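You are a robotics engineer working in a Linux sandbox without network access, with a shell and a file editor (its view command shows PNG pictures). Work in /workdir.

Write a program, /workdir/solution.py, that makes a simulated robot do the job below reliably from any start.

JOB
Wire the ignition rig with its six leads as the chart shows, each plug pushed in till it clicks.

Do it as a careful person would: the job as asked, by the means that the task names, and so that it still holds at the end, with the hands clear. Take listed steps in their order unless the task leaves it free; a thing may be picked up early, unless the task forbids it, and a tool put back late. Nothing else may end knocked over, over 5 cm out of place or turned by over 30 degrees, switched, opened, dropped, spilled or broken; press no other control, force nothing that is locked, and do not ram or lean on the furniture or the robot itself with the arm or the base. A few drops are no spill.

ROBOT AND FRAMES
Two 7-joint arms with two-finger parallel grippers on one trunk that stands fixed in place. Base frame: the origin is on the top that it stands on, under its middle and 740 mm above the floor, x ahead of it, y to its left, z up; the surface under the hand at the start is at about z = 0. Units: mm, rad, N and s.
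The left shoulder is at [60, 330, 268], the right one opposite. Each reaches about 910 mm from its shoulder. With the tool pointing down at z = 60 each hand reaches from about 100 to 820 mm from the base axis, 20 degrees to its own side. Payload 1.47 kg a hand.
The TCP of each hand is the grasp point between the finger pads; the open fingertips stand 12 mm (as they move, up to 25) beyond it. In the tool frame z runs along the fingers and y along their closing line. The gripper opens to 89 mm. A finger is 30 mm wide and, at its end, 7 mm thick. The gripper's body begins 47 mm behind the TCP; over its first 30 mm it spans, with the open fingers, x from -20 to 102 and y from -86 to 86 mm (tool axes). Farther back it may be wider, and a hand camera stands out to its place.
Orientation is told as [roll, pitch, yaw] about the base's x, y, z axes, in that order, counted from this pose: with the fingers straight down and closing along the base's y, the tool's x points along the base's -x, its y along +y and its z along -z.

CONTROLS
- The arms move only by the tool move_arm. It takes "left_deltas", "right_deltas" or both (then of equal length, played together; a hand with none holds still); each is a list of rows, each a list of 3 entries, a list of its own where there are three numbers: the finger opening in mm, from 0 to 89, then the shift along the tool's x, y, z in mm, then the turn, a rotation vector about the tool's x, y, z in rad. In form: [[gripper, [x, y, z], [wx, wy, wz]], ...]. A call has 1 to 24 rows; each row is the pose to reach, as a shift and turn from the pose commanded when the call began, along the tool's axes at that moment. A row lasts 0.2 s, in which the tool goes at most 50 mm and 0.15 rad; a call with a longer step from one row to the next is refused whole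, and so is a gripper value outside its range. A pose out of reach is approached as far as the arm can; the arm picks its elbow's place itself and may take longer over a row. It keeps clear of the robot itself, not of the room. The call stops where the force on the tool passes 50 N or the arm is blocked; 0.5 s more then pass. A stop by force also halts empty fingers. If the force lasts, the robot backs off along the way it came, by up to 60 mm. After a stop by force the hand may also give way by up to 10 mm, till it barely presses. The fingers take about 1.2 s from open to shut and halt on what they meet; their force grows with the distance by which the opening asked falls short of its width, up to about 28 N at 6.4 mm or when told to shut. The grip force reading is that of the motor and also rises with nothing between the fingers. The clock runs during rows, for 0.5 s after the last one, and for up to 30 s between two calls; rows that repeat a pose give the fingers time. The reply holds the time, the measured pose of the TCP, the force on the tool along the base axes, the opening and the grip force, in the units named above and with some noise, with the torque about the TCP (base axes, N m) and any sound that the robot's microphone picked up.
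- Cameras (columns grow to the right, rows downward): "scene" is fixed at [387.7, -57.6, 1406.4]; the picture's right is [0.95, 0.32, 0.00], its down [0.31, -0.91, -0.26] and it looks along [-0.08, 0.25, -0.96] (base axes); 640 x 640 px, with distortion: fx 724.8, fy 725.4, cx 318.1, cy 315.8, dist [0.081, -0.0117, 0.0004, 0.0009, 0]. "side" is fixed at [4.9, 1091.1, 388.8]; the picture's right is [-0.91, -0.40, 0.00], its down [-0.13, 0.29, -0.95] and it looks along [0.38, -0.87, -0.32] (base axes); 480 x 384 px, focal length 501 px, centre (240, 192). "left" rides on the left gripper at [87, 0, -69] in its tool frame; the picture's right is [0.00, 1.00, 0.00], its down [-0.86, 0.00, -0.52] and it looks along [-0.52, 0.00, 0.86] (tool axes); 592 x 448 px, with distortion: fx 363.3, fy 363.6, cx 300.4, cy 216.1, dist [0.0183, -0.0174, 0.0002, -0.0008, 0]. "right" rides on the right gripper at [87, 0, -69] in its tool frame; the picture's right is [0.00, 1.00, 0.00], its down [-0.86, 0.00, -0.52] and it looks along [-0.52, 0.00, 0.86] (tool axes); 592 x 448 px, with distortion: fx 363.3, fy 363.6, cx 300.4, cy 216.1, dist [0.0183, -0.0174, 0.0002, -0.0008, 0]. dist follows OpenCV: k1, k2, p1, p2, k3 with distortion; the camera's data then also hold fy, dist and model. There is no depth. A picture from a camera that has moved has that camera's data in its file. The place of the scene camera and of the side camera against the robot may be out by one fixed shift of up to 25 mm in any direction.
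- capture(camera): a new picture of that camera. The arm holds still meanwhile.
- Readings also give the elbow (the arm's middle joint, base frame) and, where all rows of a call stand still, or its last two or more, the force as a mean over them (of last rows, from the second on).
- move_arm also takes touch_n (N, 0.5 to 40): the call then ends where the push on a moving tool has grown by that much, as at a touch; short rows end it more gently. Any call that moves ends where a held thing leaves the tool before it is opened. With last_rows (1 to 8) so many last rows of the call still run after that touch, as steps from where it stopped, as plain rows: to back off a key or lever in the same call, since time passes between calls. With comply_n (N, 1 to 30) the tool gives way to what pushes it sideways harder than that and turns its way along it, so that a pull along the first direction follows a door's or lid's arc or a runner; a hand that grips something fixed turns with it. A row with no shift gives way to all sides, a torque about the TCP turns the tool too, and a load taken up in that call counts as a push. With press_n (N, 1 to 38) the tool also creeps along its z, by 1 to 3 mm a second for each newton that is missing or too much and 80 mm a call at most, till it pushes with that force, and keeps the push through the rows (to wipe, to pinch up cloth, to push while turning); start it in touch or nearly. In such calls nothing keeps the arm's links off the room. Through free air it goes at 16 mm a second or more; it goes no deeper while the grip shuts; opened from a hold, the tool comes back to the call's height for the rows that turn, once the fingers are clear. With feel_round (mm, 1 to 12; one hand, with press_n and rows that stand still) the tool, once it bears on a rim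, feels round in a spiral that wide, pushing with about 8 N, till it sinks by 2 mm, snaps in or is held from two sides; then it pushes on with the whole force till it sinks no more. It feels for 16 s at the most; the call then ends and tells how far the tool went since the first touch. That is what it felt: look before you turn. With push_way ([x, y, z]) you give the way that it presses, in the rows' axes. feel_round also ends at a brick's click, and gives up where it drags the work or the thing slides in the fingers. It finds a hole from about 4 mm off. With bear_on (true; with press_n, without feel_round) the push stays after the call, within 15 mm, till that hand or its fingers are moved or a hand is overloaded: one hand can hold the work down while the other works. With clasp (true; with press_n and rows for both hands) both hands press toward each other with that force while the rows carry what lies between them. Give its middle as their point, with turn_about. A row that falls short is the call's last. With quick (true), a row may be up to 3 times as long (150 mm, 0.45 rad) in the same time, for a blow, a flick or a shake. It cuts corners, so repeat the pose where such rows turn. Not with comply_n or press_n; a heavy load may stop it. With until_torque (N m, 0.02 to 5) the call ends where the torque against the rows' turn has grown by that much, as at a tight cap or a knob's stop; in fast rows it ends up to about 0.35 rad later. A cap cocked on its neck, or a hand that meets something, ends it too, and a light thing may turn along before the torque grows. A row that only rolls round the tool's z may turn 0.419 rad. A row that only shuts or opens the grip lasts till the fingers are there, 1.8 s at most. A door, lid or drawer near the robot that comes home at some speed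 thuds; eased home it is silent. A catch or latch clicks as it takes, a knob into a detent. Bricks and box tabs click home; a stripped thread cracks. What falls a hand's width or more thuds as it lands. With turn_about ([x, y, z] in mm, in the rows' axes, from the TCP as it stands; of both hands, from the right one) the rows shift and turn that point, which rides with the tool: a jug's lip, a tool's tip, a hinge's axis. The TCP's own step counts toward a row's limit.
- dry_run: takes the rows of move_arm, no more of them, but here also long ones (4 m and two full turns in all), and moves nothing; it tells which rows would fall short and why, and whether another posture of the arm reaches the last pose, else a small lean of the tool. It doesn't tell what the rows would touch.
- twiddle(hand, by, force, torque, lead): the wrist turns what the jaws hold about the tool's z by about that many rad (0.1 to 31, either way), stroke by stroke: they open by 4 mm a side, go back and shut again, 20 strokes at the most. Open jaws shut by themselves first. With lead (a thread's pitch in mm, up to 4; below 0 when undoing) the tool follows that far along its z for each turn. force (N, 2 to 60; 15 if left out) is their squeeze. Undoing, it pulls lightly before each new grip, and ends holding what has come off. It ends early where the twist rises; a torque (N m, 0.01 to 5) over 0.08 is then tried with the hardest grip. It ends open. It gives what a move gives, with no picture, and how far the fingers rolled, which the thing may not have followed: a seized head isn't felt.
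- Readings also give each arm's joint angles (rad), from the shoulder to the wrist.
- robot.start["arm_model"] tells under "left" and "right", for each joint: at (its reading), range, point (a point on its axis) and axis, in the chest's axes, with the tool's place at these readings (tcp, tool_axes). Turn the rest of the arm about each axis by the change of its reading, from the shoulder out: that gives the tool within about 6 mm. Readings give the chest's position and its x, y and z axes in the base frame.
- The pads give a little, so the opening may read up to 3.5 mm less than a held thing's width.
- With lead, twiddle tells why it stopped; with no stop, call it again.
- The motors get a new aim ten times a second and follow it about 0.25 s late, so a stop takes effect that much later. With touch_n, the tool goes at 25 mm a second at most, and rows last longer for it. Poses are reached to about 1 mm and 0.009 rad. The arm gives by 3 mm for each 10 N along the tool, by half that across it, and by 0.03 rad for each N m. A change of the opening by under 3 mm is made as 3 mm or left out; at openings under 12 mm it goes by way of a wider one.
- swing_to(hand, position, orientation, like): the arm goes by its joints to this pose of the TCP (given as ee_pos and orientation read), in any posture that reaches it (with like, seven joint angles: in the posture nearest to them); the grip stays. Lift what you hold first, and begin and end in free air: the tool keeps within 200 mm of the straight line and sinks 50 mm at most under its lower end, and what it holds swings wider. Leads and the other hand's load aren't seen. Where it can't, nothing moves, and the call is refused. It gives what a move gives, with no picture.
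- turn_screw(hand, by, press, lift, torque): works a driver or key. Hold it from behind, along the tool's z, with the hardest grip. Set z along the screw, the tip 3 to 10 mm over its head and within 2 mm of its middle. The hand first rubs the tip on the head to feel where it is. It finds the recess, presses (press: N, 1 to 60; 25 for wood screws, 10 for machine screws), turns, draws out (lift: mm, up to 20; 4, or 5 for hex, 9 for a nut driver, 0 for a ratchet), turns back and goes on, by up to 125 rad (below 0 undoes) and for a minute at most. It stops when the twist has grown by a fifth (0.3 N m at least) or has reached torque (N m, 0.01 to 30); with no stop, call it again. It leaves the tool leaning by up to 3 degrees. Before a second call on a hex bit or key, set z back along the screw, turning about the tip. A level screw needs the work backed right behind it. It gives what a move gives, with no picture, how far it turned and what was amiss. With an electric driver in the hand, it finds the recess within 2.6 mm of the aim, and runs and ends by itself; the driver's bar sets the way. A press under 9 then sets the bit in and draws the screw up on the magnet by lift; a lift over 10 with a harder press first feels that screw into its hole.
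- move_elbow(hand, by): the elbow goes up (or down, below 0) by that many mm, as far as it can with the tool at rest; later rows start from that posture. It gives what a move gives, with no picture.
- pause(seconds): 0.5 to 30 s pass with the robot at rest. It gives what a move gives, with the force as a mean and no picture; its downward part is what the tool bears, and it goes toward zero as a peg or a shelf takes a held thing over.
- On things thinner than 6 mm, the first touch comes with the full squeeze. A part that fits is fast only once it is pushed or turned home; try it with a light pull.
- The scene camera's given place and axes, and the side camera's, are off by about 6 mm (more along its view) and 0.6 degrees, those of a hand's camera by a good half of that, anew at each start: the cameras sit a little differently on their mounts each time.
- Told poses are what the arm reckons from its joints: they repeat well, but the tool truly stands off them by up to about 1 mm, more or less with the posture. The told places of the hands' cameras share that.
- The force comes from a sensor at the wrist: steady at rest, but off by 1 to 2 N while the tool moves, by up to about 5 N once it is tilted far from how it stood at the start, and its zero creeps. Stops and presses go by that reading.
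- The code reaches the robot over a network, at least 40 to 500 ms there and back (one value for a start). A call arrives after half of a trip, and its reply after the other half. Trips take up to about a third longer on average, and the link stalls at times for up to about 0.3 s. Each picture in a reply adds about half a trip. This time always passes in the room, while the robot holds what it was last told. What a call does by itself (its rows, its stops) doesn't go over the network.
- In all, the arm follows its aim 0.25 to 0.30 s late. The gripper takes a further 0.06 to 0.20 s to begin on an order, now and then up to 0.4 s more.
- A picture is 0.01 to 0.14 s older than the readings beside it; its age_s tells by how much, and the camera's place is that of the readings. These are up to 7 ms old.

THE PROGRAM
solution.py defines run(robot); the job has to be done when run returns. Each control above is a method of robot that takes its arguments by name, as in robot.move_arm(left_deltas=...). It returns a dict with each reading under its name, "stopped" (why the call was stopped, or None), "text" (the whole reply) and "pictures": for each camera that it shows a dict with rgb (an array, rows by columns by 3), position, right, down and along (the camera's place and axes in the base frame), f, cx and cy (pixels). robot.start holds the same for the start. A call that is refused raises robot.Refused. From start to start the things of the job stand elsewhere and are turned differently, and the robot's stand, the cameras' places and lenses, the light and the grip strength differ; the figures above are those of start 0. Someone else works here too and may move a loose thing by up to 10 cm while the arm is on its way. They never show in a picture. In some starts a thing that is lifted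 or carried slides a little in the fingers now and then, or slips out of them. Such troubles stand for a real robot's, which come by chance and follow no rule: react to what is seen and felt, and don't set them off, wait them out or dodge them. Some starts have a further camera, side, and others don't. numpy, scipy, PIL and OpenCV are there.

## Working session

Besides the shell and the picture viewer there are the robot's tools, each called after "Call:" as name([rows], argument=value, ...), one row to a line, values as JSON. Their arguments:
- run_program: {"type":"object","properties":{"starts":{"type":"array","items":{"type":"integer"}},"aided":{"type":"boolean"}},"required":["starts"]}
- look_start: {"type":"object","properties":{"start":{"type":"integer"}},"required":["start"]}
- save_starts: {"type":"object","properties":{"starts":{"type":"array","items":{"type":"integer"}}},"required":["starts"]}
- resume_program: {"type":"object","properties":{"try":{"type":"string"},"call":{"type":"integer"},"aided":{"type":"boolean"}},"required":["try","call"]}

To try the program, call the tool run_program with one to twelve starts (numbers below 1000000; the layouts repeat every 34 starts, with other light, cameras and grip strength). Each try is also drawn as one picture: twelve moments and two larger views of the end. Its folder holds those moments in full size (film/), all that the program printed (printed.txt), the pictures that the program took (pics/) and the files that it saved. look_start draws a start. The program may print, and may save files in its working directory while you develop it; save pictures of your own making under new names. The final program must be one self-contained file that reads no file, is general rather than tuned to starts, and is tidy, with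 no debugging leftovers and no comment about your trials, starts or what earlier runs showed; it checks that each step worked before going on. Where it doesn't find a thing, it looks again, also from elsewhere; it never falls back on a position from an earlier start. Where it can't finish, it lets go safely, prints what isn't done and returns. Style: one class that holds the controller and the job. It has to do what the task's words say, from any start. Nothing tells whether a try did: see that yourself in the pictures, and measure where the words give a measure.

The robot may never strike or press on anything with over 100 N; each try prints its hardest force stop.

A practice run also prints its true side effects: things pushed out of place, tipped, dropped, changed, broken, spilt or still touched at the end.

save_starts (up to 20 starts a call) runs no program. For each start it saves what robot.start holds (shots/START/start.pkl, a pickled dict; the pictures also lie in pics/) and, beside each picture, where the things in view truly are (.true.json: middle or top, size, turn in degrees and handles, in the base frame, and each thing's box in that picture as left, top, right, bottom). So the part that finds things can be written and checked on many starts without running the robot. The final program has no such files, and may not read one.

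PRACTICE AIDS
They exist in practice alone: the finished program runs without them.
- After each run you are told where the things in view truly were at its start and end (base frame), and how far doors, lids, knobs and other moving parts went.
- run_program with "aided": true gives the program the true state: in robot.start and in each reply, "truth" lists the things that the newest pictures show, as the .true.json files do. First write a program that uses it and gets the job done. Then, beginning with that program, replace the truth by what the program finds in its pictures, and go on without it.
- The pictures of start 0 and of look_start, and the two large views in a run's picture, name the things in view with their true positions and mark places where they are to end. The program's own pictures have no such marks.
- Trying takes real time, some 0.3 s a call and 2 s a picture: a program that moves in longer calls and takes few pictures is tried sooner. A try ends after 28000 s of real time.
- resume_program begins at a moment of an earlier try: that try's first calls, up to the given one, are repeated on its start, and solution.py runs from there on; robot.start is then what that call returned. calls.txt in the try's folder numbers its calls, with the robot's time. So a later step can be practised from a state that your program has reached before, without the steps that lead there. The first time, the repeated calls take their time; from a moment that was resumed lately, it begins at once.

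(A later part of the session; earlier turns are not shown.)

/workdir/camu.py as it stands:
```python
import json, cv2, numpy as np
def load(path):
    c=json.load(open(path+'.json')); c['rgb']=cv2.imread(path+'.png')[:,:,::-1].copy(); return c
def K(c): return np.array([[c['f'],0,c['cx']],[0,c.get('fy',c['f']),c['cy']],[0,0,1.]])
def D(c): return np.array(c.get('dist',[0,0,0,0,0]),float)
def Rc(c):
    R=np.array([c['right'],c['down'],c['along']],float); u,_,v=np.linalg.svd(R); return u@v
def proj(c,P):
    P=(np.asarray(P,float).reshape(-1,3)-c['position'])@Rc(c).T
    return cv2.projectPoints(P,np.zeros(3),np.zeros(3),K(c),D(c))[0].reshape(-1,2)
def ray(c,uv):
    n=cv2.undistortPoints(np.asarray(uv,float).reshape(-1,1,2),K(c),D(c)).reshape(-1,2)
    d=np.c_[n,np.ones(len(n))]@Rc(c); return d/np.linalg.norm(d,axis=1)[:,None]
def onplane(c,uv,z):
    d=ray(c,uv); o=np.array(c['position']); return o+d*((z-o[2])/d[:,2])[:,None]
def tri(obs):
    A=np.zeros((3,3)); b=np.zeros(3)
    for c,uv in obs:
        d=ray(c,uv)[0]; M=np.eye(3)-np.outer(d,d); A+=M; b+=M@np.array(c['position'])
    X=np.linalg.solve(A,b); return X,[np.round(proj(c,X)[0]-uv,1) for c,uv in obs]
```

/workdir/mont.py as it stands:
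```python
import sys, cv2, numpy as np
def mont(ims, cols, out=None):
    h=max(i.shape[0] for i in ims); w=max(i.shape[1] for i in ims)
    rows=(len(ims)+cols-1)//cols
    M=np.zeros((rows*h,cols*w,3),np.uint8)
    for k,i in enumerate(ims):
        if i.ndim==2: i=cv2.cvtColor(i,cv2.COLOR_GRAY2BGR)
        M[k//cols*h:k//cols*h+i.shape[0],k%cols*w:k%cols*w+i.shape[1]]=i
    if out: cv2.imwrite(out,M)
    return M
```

View /workdir/v/a.png

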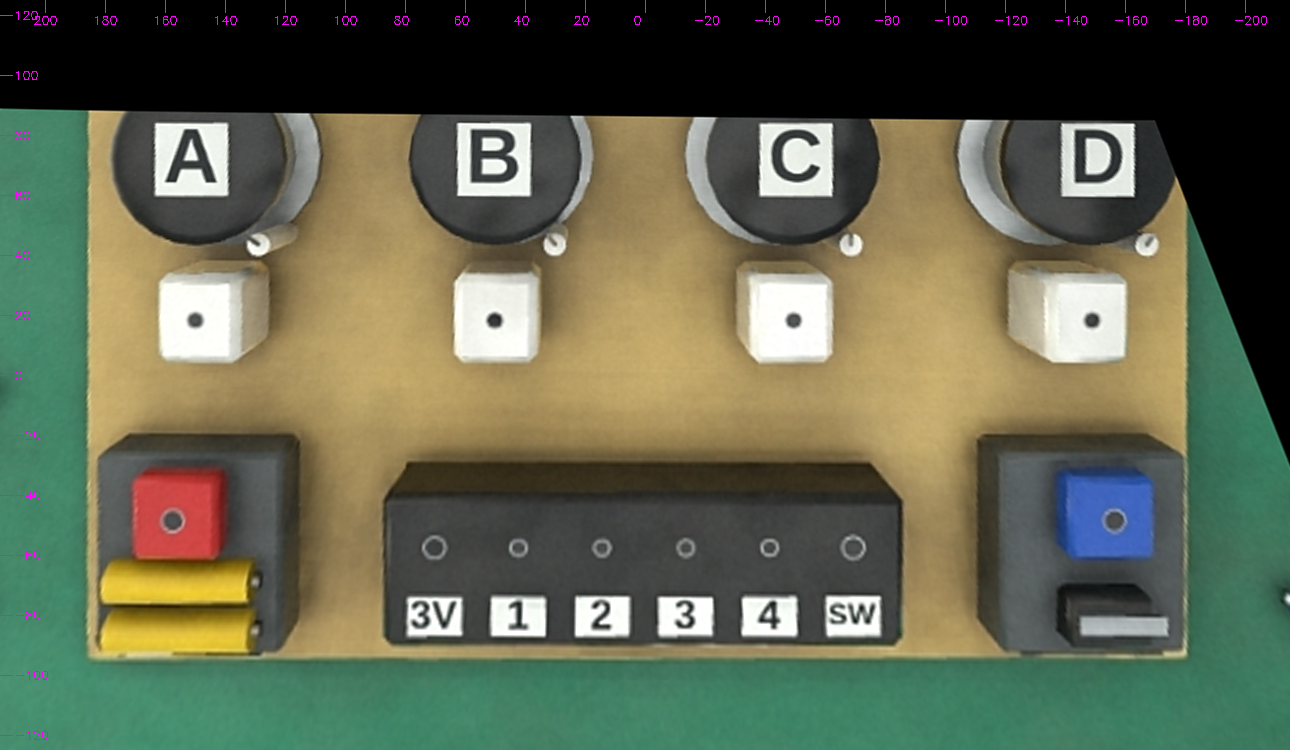

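```bash
mkdir -p /workdir/src; cd /workdir/src; cat > p0_head.py <<'E'
"""Wires the ignition rig as its chart shows.

Lengths are in mm, angles in rad, forces in N. The rig's frame has X toward the
chart, Y toward the battery and z up from the table.
"""
import itertools
from types import SimpleNamespace as Item

import cv2
import numpy as np
from scipy.optimize import least_squares
from scipy.spatial.transform import Rotation

HANDS = ("left", "right")
UP = np.array([0.0, 0.0, 1.0])
TOOL_AT_REST = np.diag([-1.0, 1.0, -1.0])
CAMERA_IN_TOOL = np.array([87.0, 0.0, -69.0])
FINGER_END = 25.2
FINGER_HALF = 15.0

# The rig: sockets (X, Y), all with their mouths at one height.
MOUTH_Z = 40.0
SOCKETS = {
    "A": (18.3, 150), "B": (18.3, 50), "C": (18.3, -50), "D": (18.3, -150),
    "3V": (-57.3, 70), "1": (-57.3, 42), "2": (-57.3, 14), "3": (-57.3, -14),
    "4": (-57.3, -42), "SW": (-57.3, -70),
    "battery": (-48.5, 157), "switch": (-48.5, -157),
}
CYLINDER_X, CYLINDER_Z = 72.4, 43.0
LABEL_X = -80.3
SCREW = (105.5, 196.3, 9.5)


E
cat > p1_core.py <<'E'
class Wiring:
    """The two arms, what their cameras have found, and the job itself."""

    def __init__(self, robot):
        self.robot = robot
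        self.state = robot.start
        self.mount = {name: np.zeros(6) for name in HANDS}
        self.rig = None

    # ------------------------------------------------------------ geometry

    @staticmethod
    def unit(v):
        v = np.asarray(v, float)
        return v / np.maximum(np.linalg.norm(v, axis=-1, keepdims=True), 1e-9)

    @staticmethod
    def turn(rotvec):
        return Rotation.from_rotvec(rotvec).as_matrix()

    @staticmethod
    def heading(angle):
        return np.array([np.cos(angle), np.sin(angle), 0.0])

    def from_rig(self, points, rig=None):
        rig = self.rig if rig is None else rig
        return np.asarray(points, float) @ self.turn(UP * rig[3]).T + rig[:3]

    def to_rig(self, points):
        return (np.asarray(points, float) - self.rig[:3]) @ self.turn(UP * self.rig[3])

    def mouth(self, socket):
        return self.from_rig([*SOCKETS[socket], MOUTH_Z])

    # ------------------------------------------------------------- cameras

    def make_view(self, name, picture):
        u, _, vt = np.linalg.svd(np.array([picture[k] for k in ("right", "down", "along")], float))
        return Item(name=name, rgb=np.asarray(picture["rgb"], np.float32), told_axes=u @ vt,
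                    told_eye=np.array(picture["position"], float),
                    focal=np.array([picture["f"], picture.get("fy", picture["f"])], float),
                    centre=np.array([picture["cx"], picture["cy"]], float),
                    dist=np.array(picture.get("dist", np.zeros(5)), float), maps={})

    def placed(self, view, mount=None):
        """The camera's true place and axes (as rows), with its mount's error taken out."""
        mount = self.mount.get(view.name, np.zeros(6)) if mount is None else mount
        return view.told_eye + mount[:3] @ view.told_axes, self.turn(mount[3:]).T @ view.told_axes

    def project(self, view, points, mount=None):
        eye, axes = self.placed(view, mount)
        p = (np.asarray(points, float) - eye) @ axes.T
        depth = np.maximum(p[..., 2], 1.0)
        x, y = np.clip(p[..., 0] / depth, -1.5, 1.5), np.clip(p[..., 1] / depth, -1.5, 1.5)
        k1, k2, p1, p2, k3 = view.dist
        r2 = x * x + y * y
        radial = 1 + r2 * (k1 + r2 * (k2 + r2 * k3))
        return np.stack([x * radial + 2 * p1 * x * y + p2 * (r2 + 2 * x * x),
                         y * radial + p1 * (r2 + 2 * y * y) + 2 * p2 * x * y], -1) * view.focal + view.centre

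    def rays(self, view, pixels):
        k = np.array([[view.focal[0], 0, view.centre[0]], [0, view.focal[1], view.centre[1]], [0, 0, 1]])
        flat = cv2.undistortPoints(np.asarray(pixels, float).reshape(-1, 1, 2), k, view.dist).reshape(-1, 2)
        return self.unit(np.c_[flat, np.ones(len(flat))] @ self.placed(view)[1])

    @staticmethod
    def sample(image, pixels, outside=0.0):
        """The image's values at these pixels, interpolated."""
        h, w = image.shape[:2]
        u, v = pixels[..., 0], pixels[..., 1]
        inside = (u >= 0) & (u < w - 1) & (v >= 0) & (v < h - 1)
        u, v = np.where(inside, u, 0), np.where(inside, v, 0)
        i, j = v.astype(np.intp), u.astype(np.intp)
        a, b = u - j, v - i
        if image.ndim == 3:
            a, b, inside = a[..., None], b[..., None], inside[..., None]
        value = ((image[i, j] * (1 - a) + image[i, j + 1] * a) * (1 - b)
                 + (image[i + 1, j] * (1 - a) + image[i + 1, j + 1] * a) * b)
        return np.where(inside, value, outside)

    @staticmethod
    def lattice(origin, first, second, half_first, half_second, step):
        """A grid of points on a plane; rows run along first, columns along second."""
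        i = np.arange(-round(half_first / step), round(half_first / step) + 1) * step
        j = np.arange(-round(half_second / step), round(half_second / step) + 1) * step
        return np.asarray(origin) + i[:, None, None] * np.asarray(first) + j[None, :, None] * np.asarray(second)

    @staticmethod
    def peak(scores):
        """The highest score and its place (row, column) from the middle, to a part of a cell."""
        i, j = np.unravel_index(np.argmax(scores), scores.shape)
        if not (0 < i < scores.shape[0] - 1 and 0 < j < scores.shape[1] - 1):
            return 0.0, np.zeros(2)
        parts = [0.5 * (a - c) / min(a - 2 * b + c, -1e-9) for a, b, c in (scores[i - 1:i + 2, j], scores[i, j - 1:j + 2])]
        return scores[i, j], np.array([i, j]) + parts - (np.array(scores.shape) - 1) / 2

E
cat > p2_rig.py <<'E'
    # ------------------------------------------------------------- the rig

    @staticmethod
    def rig_picture(x, y):
        """How the rig looks from above, at these places in its frame."""
        def box(cx, cy, hx, hy):
            return (abs(x - cx) < hx) & (abs(y - cy) < hy)

        image = np.zeros(x.shape + (3,), np.float32) + (55, 130, 95)
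        image[box(0, 0, 114, 204)] = (190, 155, 80)
        image[box(-64, 0, 25, 86) | box(-62, 150, 38, 32) | box(-62, -150, 38, 32)] = (55, 57, 60)
        image[box(LABEL_X, 0, 6, 80)] = (140, 140, 140)
        image[box(-78, 156, 15, 25)] = (205, 170, 35)
        image[box(*SOCKETS["battery"], 13, 13)] = (195, 50, 55)
        image[box(*SOCKETS["switch"], 13, 13)] = (45, 85, 195)
        for name in "ABCD":
            cx, cy = SOCKETS[name]
            image[np.hypot(x - CYLINDER_X, y - cy) < 28] = (45, 45, 45)
            image[box(CYLINDER_X, cy, 12, 12)] = (180, 180, 180)
            image[box(cx, cy, 13, 13)] = (235, 235, 230)
        return image

    def search_rig(self, view, step=6.0):
        """The rig's likeliest pose in one picture, with the match's score."""
        def channels(rgb):
            r, g, b = np.moveaxis(rgb, -1, 0)
            return np.float32(np.dstack([(r + g + b) / 4, r - g, (r + g) / 2 - b]))

        points = self.lattice([420, 0, MOUTH_Z - 5], [1, 0, 0], [0, 1, 0], 600, 840, step)
        ground = self.sample(cv2.GaussianBlur(view.rgb, (0, 0), 1.5), self.project(view, points), np.nan)
        seen = ~np.isnan(ground[..., 0])
        if seen.sum() < 500:
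            return 0.0, None
        ground[~seen] = np.median(ground[seen], axis=0)
        ground = channels(ground)
        best = (0.0, None)
        for yaw in np.radians(np.arange(-90, 91, 5)):
            reach = abs(self.turn(UP * yaw)) @ [120, 210, 0]
            local = self.lattice([0, 0, 0], [1, 0, 0], [0, 1, 0], reach[0], reach[1], step) @ self.turn(UP * yaw)
            pattern = cv2.GaussianBlur(channels(self.rig_picture(local[..., 0], local[..., 1])), (0, 0), 0.8)
            score, cell = self.peak(cv2.matchTemplate(ground, pattern, cv2.TM_CCOEFF_NORMED))
            if score > best[0]:
                best = (score, np.array([420 + cell[0] * step, cell[1] * step, 0.0, yaw]))
        return best

    @staticmethod
    def rig_marks():
        """The rig's small marks: place, half size of the pattern, and its brightness at (x, y)."""
        def disc(radius):
            return lambda x, y: np.clip((np.hypot(x, y) - radius) * 2, -1, 1)

        def ring(radius):
            return lambda x, y: np.exp(-((np.hypot(x, y) - radius) / 0.7) ** 2)

        def label(hx, hy):
            return lambda x, y: np.where((abs(x) < hx - 2) & (abs(y) < hy - 2), 0.3,
                                         np.clip(np.minimum(hx - abs(x), hy - abs(y)) * 2, -1, 1))

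        marks = {}
        for name, (x, y) in SOCKETS.items():
            if name in "ABCD":
                marks[name] = ((x, y, MOUTH_Z), 5.5, disc(2.4))
                marks["cylinder " + name] = ((CYLINDER_X, y, CYLINDER_Z), 18, label(12, 12))
            else:
                marks[name] = ((x, y, MOUTH_Z), 5.5, ring(2.7 if name.isdigit() else 3.6))
                if abs(y) < 100:
                    marks["label " + name] = ((LABEL_X, y, MOUTH_Z), 11, label(6.5, 9.3))
        for sx, sy in itertools.product((-1, 1), repeat=2):
            marks[f"screw {sx} {sy}"] = ((sx * SCREW[0], sy * SCREW[1], SCREW[2]), 6, disc(4))
        return marks

    def find_mark(self, view, mark, reach, least=0.6):
        """Where a mark of the rig is in the picture, or None."""
        place, half, brightness = mark
        step = max(0.35, reach / 25)
        local = self.lattice([0, 0, 0], [1, 0, 0], [0, 1, 0], half, half, step)
        pattern = cv2.GaussianBlur(np.float32(brightness(local[..., 0], local[..., 1])), (0, 0), 0.5 / step)
        points = self.from_rig(self.lattice(place, [1, 0, 0], [0, 1, 0], half + reach, half + reach, step))
        patch = self.sample(view.rgb[..., 1], self.project(view, points), np.nan)
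        if np.isnan(patch).any():
            return None
        score, cell = self.peak(cv2.matchTemplate(np.float32(patch), pattern, cv2.TM_CCOEFF_NORMED))
        if score < least:
            return None
        return self.project(view, self.from_rig(np.array(place) + [cell[0] * step, cell[1] * step, 0]))

    def fit_rig(self, views):
        """Fits the rig's pose and the mounts of the hands' cameras to the marks in these views.

        Returns the number of marks that agree with the fit."""
        marks = self.rig_marks()
        names = [name for name in HANDS if any(view.name == name for view in views)]
        agreeing = 0
        for reach in (22, 5, 2):
            sightings = []
            for view in views:
                found = [(mark[0], self.find_mark(view, mark, reach)) for name, mark in marks.items()
                         if reach < 10 or name.startswith("cylinder")]
                found = [(place, pixel) for place, pixel in found if pixel is not None]
                if found:
                    sightings.append((view, *map(np.array, zip(*found))))
            if not sightings:
                return 0

            def misses(x):
                mounts = dict(zip(names, x[4:].reshape(-1, 6)))
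                errors = [(self.project(view, self.from_rig(places, x[:4]), mounts[view.name]) - pixels).ravel()
                          for view, places, pixels in sightings]
                priors = [mount / [6, 6, 6, 0.012, 0.012, 0.012] for mount in mounts.values()]
                return np.concatenate(errors + priors + [[x[2] / 1.5]])

            guess = np.concatenate([self.rig] + [self.mount[name] for name in names])
            fit = least_squares(misses, guess, loss="soft_l1", f_scale=max(0.5, reach / 8), x_scale="jac")
            self.rig = fit.x[:4]
            self.mount.update(zip(names, fit.x[4:].reshape(-1, 6)))
            errors = np.linalg.norm(fit.fun[:-1 - 6 * len(names)].reshape(-1, 2), axis=1)
            agreeing = int((errors < 1.5).sum())
            self.fit_errors, self.fit_sightings = errors, sightings
        return agreeing

E
cd ..; cat > dev.py <<'E'
import glob,pickle,json,time,sys,re,numpy as np,cv2
from camu import load
from mont import mont
def source(): return ''.join(open(f).read() for f in sorted(glob.glob('/workdir/src/p*.py')))
exec(compile(source(),'src_all','exec'))
class Fake:
    class Refused(Exception): pass
    def __init__(s,n): s.start=pickle.load(open(f'/workdir/shots/{n}/start.pkl','rb'))
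def offline(n): return Wiring(Fake(n))
def pics(w,run,cam='*'):
    out={}
    for f in sorted(glob.glob(f'/workdir/runs/{run}/pics/*_{cam}.png')):
        k=f.split('/')[-1][:-4]; out[k]=w.make_view(k.split('_')[1],load(f[:-4]))
    return out
np.set_printoptions(precision=2,suppress=True,linewidth=200)
E
cat > t_rig.py <<'E'
from dev import *
out={}
for s in range(34):
    w=offline(s); t=time.time(); r=[]
    for n,p in w.state['pictures'].items():
        sc,pose=w.search_rig(w.make_view(n,p)); r.append((sc,n,pose))
    print(s,' | '.join(f'{n} {sc:.2f} '+(f'{p[0]:.0f},{p[1]:.0f},{np.degrees(p[3]):.0f}' if p is not None else '') for sc,n,p in r),round(time.time()-t,1))
    out[s]=max(r,key=lambda x:x[0])[2]
pickle.dump(out,open('rigs.pkl','wb'))
E
python3 t_rig.py
```

```text
0 scene 0.76 323,271,0 | right 0.33 545,204,-65 | left 0.36 340,256,5 | side 0.51 320,282,10 0.8
1 scene 0.78 318,253,0 | right 0.45 338,246,-5 | left 0.46 323,261,-5 | side 0.51 312,283,5 0.9
2 scene 0.75 327,246,0 | right 0.38 434,-402,70 | left 0.33 427,445,60 | side 0.41 302,280,-5 0.9
3 scene 0.72 430,152,-45 | right 0.39 401,146,-45 | left 0.61 398,156,-45 | side 0.51 420,183,-45 0.8
4 scene 0.69 410,166,-45 | right 0.38 403,150,-45 | left 0.41 397,171,-45 | side 0.50 428,196,-45 0.9
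5 scene 0.52 416,142,-45 | right 0.38 402,151,-45 | left 0.63 402,163,-45 | side 0.41 415,195,-45 0.9
6 scene 0.66 411,-167,45 | right 0.52 401,-163,45 | left 0.37 698,-510,70 | side 0.42 420,-187,45 0.9
7 scene 0.79 406,159,-45 | right 0.40 409,150,-45 | left 0.45 398,165,-45 | side 0.61 405,163,-45 0.9
8 scene 0.52 325,302,5 | right 0.37 429,-365,70 | left 0.42 419,452,65 | side 0.32 263,-501,35 0.8
9 scene 0.73 416,157,-45 | right 0.44 408,152,-45 | left 0.59 398,157,-45 | side 0.52 407,185,-45 0.8
10 scene 0.44 419,155,-45 | right 0.34 412,155,-45 | left 0.43 390,170,-45 | side 0.51 424,187,-45 0.8
11 scene 0.72 397,-141,45 | right 0.36 504,-253,-40 | left 0.47 407,-155,45 | side 0.38 47,-476,20 0.8
12 scene 0.64 344,252,0 | right 0.53 335,253,-5 | left 0.33 343,250,5 | side 0.53 331,280,5 0.8
13 scene 0.54 385,146,-45 | right 0.40 402,151,-45 | left 0.49 399,168,-45 | side 0.48 406,191,-45 0.8
14 scene 0.50 388,172,-45 | right 0.52 410,155,-45 | left 0.62 401,161,-45 | side 0.61 418,185,-45 0.8
15 scene 0.69 402,-162,45 | right 0.47 398,-168,45 | left 0.44 405,-155,45 | side 0.43 417,-204,45 0.8
16 scene 0.68 408,-127,45 | right 0.52 404,-163,45 | left 0.31 660,-474,75 | side 0.44 395,-170,45 0.8
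17 scene 0.78 324,235,0 | right 0.27 539,213,-65 | left 0.49 329,252,0 | side 0.44 335,270,10 0.8
18 scene 0.78 319,234,0 | right 0.35 404,-271,65 | left 0.35 320,267,-10 | side 0.41 410,-483,30 0.8
19 scene 0.70 406,163,-45 | right 0.36 401,151,-45 | left 0.52 400,165,-45 | side 0.51 421,183,-45 0.8
20 scene 0.76 396,-153,45 | right 0.53 404,-160,45 | left 0.45 408,-152,45 | side 0.49 394,-181,45 0.8
21 scene 0.49 322,222,0 | right 0.49 338,253,-5 | left 0.59 332,253,0 | side 0.52 316,270,-5 0.8
22 scene 0.70 418,-171,45 | right 0.53 402,-161,45 | left 0.38 407,-156,45 | side 0.47 412,-207,45 0.8
23 scene 0.42 403,-156,45 | right 0.48 402,-160,45 | left 0.39 403,-156,45 | side 0.44 390,-177,45 0.8
24 scene 0.56 401,164,-45 | right 0.36 406,156,-45 | left 0.52 401,162,-45 | side 0.47 403,190,-45 0.8
25 scene 0.63 414,-161,45 | right 0.55 402,-162,45 | left 0.33 268,408,-75 | side 0.39 47,-427,25 0.8
26 scene 0.42 395,145,-45 | right 0.39 409,153,-45 | left 0.42 396,169,-45 | side 0.50 411,187,-45 0.8
27 scene 0.58 412,-146,45 | right 0.49 408,-159,45 | left 0.32 625,-401,75 | side 0.45 410,-161,45 0.8
28 scene 0.84 328,263,0 | right 0.34 454,-331,65 | left 0.37 422,390,65 | side 0.42 321,300,5 0.8
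29 scene 0.70 411,148,-45 | right 0.42 408,150,-45 | left 0.44 398,166,-45 | side 0.50 414,180,-45 0.8
30 scene 0.70 427,170,-45 | right 0.57 406,156,-45 | left 0.40 396,167,-45 | side 0.47 434,203,-45 0.8
31 scene 0.68 321,264,0 | right 0.44 331,151,0 | left 0.42 328,247,5 | side 0.58 319,282,-5 0.9
32 scene 0.80 331,259,0 | right 0.44 337,253,-5 | left 0.32 464,423,70 | side 0.44 377,-542,30 0.9
33 scene 0.47 397,-164,45 | right 0.57 399,-155,45 | left 0.42 408,-155,45 | side 0.55 410,-180,45 0.9
```

```bash
cd /workdir; cat > t_fit.py <<'E'
from dev import *
res={}
for s in (5,16,31,10):
    w=offline(s); P=pics(w,f'006_start{s}'); V=[v for k,v in P.items() if v.name in HANDS and not k.startswith('000')]
    w.rig=w.search_rig(V[0])[1]; t=time.time()
    n=w.fit_rig(V); print(s,n,len(w.fit_errors),np.median(w.fit_errors),w.rig[:3],np.degrees(w.rig[3]),{k:np.r_[m[:3],np.degrees(m[3:])] for k,m in w.mount.items()},round(time.time()-t,1))
    for name,mark in w.rig_marks().items():
        for v in V:
            px=w.find_mark(v,mark,2.5)
            if px is not None: res.setdefault(name,[]).append((w.to_rig(w.placed(v)[0]),w.rays(v,px)[0]@w.turn(UP*w.rig[3])))
for name,obs in res.items():
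    A=sum(np.eye(3)-np.outer(d,d) for o,d in obs); b=sum((np.eye(3)-np.outer(d,d))@o for o,d in obs); X=np.linalg.solve(A,b)
    e=[np.linalg.norm(np.cross(X-o,d)) for o,d in obs]
    print(name,len(obs),X,X-w.rig_marks()[name][0],round(np.median(e),2),round(max(e),2))
E
python3 t_fit.py
```

```text
5 134 136 0.2706261152036767 [409.93 154.81   0.57] -45.07186491820224 {'left': array([-1.77,  0.29,  0.68,  0.28, -0.11, -0.22]), 'right': array([-2.29,  0.85, -2.12, -0.3 ,  0.17,  0.15])} 0.6
16 143 148 0.2612711744227698 [ 410.15 -154.53    1.44] 44.97302913057212 {'left': array([-0.29, -0.07, -4.2 ,  0.21, -0.06,  0.04]), 'right': array([ 0.52, -1.03, -1.39, -0.01,  0.34,  0.41])} 0.6
31 155 156 0.2426071485506826 [330.52 250.43   1.2 ] 0.04061786694978361 {'left': array([ 1.15,  0.74,  3.07, -0.28,  0.31,  0.07]), 'right': array([-0.44,  3.5 , -0.55,  0.3 ,  0.09,  0.24])} 0.6
10 129 131 0.30748660402415456 [410.87 154.97   0.54] -44.96616478185931 {'left': array([-0.41,  4.18,  6.22, -0.05, -0.21, -0.2 ]), 'right': array([ 1.  , -2.64,  1.07,  0.05, -0.2 , -0.35])} 0.6
A 19 [ 18.55 149.89  40.08] [ 0.25 -0.11  0.08] 0.16 0.52
cylinder A 12 [ 72.51 149.95  43.04] [ 0.11 -0.05  0.04] 0.19 0.36
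B 21 [18.54 49.98 40.07] [ 0.24 -0.02  0.07] 0.16 0.42
cylinder B 15 [72.56 49.97 43.17] [ 0.16 -0.03  0.17] 0.14 0.29
C 23 [ 18.55 -49.97  39.99] [ 0.25  0.03 -0.01] 0.15 0.5
cylinder C 14 [ 72.56 -49.93  42.85] [ 0.16  0.07 -0.15] 0.14 0.48
D 23 [  18.54 -149.86   39.98] [ 0.24  0.14 -0.02] 0.22 0.67
cylinder D 15 [  72.42 -149.82   43.03] [0.02 0.18 0.03] 0.34 0.6
3V 24 [-57.38  69.95  40.04] [-0.08 -0.05  0.04] 0.14 0.38
label 3V 26 [-80.26  70.    39.93] [ 0.04 -0.   -0.07] 0.15 0.34
1 26 [-57.39  41.98  39.96] [-0.09 -0.02 -0.04] 0.14 0.41
label 1 28 [-80.33  41.99  39.92] [-0.03 -0.01 -0.08] 0.13 0.39
2 28 [-57.39  14.01  39.97] [-0.09  0.01 -0.03] 0.13 0.39
label 2 30 [-80.3   14.    39.91] [ 0.   -0.   -0.09] 0.13 0.59
3 31 [-57.39 -13.99  40.04] [-0.09  0.01  0.04] 0.12 0.46
label 3 29 [-80.3 -14.   39.9] [ 0.  -0.  -0.1] 0.13 0.42
4 27 [-57.37 -41.99  39.9 ] [-0.07  0.01 -0.1 ] 0.13 0.46
label 4 27 [-80.31 -41.99  39.88] [-0.01  0.01 -0.12] 0.12 0.42
SW 27 [-57.4  -69.99  39.96] [-0.1   0.01 -0.04] 0.14 0.56
label SW 25 [-80.32 -70.    39.86] [-0.02  0.   -0.14] 0.15 0.52
battery 22 [-48.37 157.42  39.98] [ 0.13  0.42 -0.02] 0.17 0.51
switch 13 [ -48.41 -157.42   40.04] [ 0.09 -0.42  0.04] 0.22 0.75
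screw -1 -1 21 [-106.41 -195.94    9.86] [-0.91  0.36  0.36] 0.39 1.43
screw -1 1 17 [-106.34  195.93   10.01] [-0.84 -0.37  0.51] 0.31 1.09
screw 1 -1 11 [ 105.4  -195.79    9.99] [-0.1   0.51  0.49] 0.31 0.58
screw 1 1 9 [105.47 195.91  10.09] [-0.03 -0.39  0.59] 0.19 0.4
```

```bash
cd /workdir; python3 - <<'E'
s=open('src/p0_head.py').read()
s=s.replace('18.3','19').replace('-57.3','-57').replace('(-48.5, 157)','(-48, 157.5)').replace('(-48.5, -157)','(-48, -157.5)').replace('MOUTH_Z = 40.0','MOUTH_Z = 41.0').replace('72.4, 43.0','73.0, 44.0').replace('-80.3','-80.0').replace('(105.5, 196.3, 9.5)','(106.0, 196.0, 11.0)')
open('src/p0_head.py','w').write(s)
from mont import *
a=cv2.imread('runs/005_start0/pics/011_right.png'); b=cv2.imread('runs/005_start0/pics/013_right.png'); c=cv2.imread('runs/005_start0/pics/019_right.png')
z=lambda i,x,y:cv2.resize(i[y:y+180,x:x+110],None,fx=4,fy=4,interpolation=cv2.INTER_CUBIC)
mont([z(a,120,220),z(a,40,120),z(b,240,220),z(c,240,220)],4,'v/a.png')
E
cat > t_col.py <<'E'
from dev import *
for s in range(34):
    w=offline(s); row=[]
    for n in ('left','right'):
        v=w.make_view(n,w.state['pictures'][n]); T=json.load(open(f'shots/{s}/pics/000_{n}.true.json'))['things']
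        g=v.rgb.reshape(-1,3); g=g[(g[:,1]>1.3*g[:,0])&(g[:,1]>50)]; 
        row.append(f'{n} green {np.median(g,0)}' if len(g) else '')
        done=set()
        for t in T:
            if 'plug' in t['name'] and 'box' in t and t['name'] not in done:
                l,tp,r,b=t['box']; p=v.rgb[tp:b,l:r].reshape(-1,3); m=(p[:,2]-p[:,1]) if 'blue' in t['name'] else p[:,0]-p[:,1]
                if (m>30).sum()>30: c=np.median(p[m>.6*m.max()],0); row.append(f"{t['name'][:3]} {c} {c[1]/c.max():.2f}"); done.add(t['name'])
    if s%2==1: print(s,*row)
E
python3 t_col.py
```

```text
1 left green [ 67. 133. 105.] ora [208.5 107.   45. ] 0.51 right green [ 59. 112.  86.] ora [183.  86.  34.] 0.47
3 left green [ 70. 128.  96.] ora [213. 104.  42.] 0.49 red [190.  63.  57.] 0.33 right green [ 71. 132. 101.] ora [240. 122.  54.] 0.51 red [183.  74.  66.] 0.40
5 left green [ 68. 127.  95.] ora [201.  98.  41.] 0.49 red [189.  61.  53.] 0.32 right green [51. 96. 72.] ora [176.  87.  34.] 0.49
7 left green [ 62. 121.  91.] ora [186.  92.  37.] 0.49 red [167.  51.  47.] 0.31 right green [ 67. 120.  88.] ora [211. 102.  41.] 0.48
9 left green [ 73. 141. 109.] ora [215. 115.  50.] 0.53 red [186.  61.  57.] 0.33 right green [ 69. 137. 106.] ora [229.5 125.5  55. ] 0.55
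11 left green [ 67. 125.  88.] ora [126.5  71.5  34.5] 0.57 right green [ 72. 137. 105.] ora [217. 106.  43.] 0.49
13 left green [ 70. 137. 104.] ora [203. 104.  42.] 0.51 red [187.  61.  56.] 0.33 right green [ 53. 102.  79.] ora [182.  93.  39.] 0.51
15 left green [ 56. 111.  83.] ora [188.  92.  35.] 0.49 right green [ 59. 122.  90.] ora [194.  99.  36.] 0.51
17 left green [ 55. 115.  94.] ora [175.  92.  40.] 0.53 right green [ 45. 100.  83.] ora [147.  78.  33.] 0.53
19 left green [ 63. 124.  97.] ora [195.  99.  41.] 0.51 red [168.  56.  54.] 0.33 right green [ 59. 118.  95.] ora [204.5 105.   46. ] 0.51
21 left green [ 64. 134. 111.] ora [201. 110.  50.] 0.55 right green [ 48. 113.  99.] ora [159.  89.  41.] 0.56
23 left green [ 56. 111.  92.] ora [175.  86.  37.] 0.49 right green [ 68. 137. 115.] ora [200. 106.  47.] 0.53
25 left green [ 63. 125.  92.] ora [161.5  91.5  46. ] 0.57 right green [ 69. 137. 103.] ora [224. 114.  46.] 0.51
27 left green [ 57. 113.  87.] right green [ 68. 132. 102.] ora [214. 106.  45.] 0.50
29 left green [ 81. 155. 124.] ora [227. 118.  54.] 0.52 red [209.  68.  64.] 0.33 right green [ 62. 117.  95.] ora [208. 104.  47.] 0.50
31 left green [ 60. 124. 101.] ora [193.  99.  44.] 0.51 right green [ 60. 121. 102.] ora [197.  98.  45.] 0.50
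33 left green [ 54. 102.  72.] ora [171.  79.  26.] 0.46 right green [ 65. 125.  95.] ora [204.  102.5  39.5] 0.50
```

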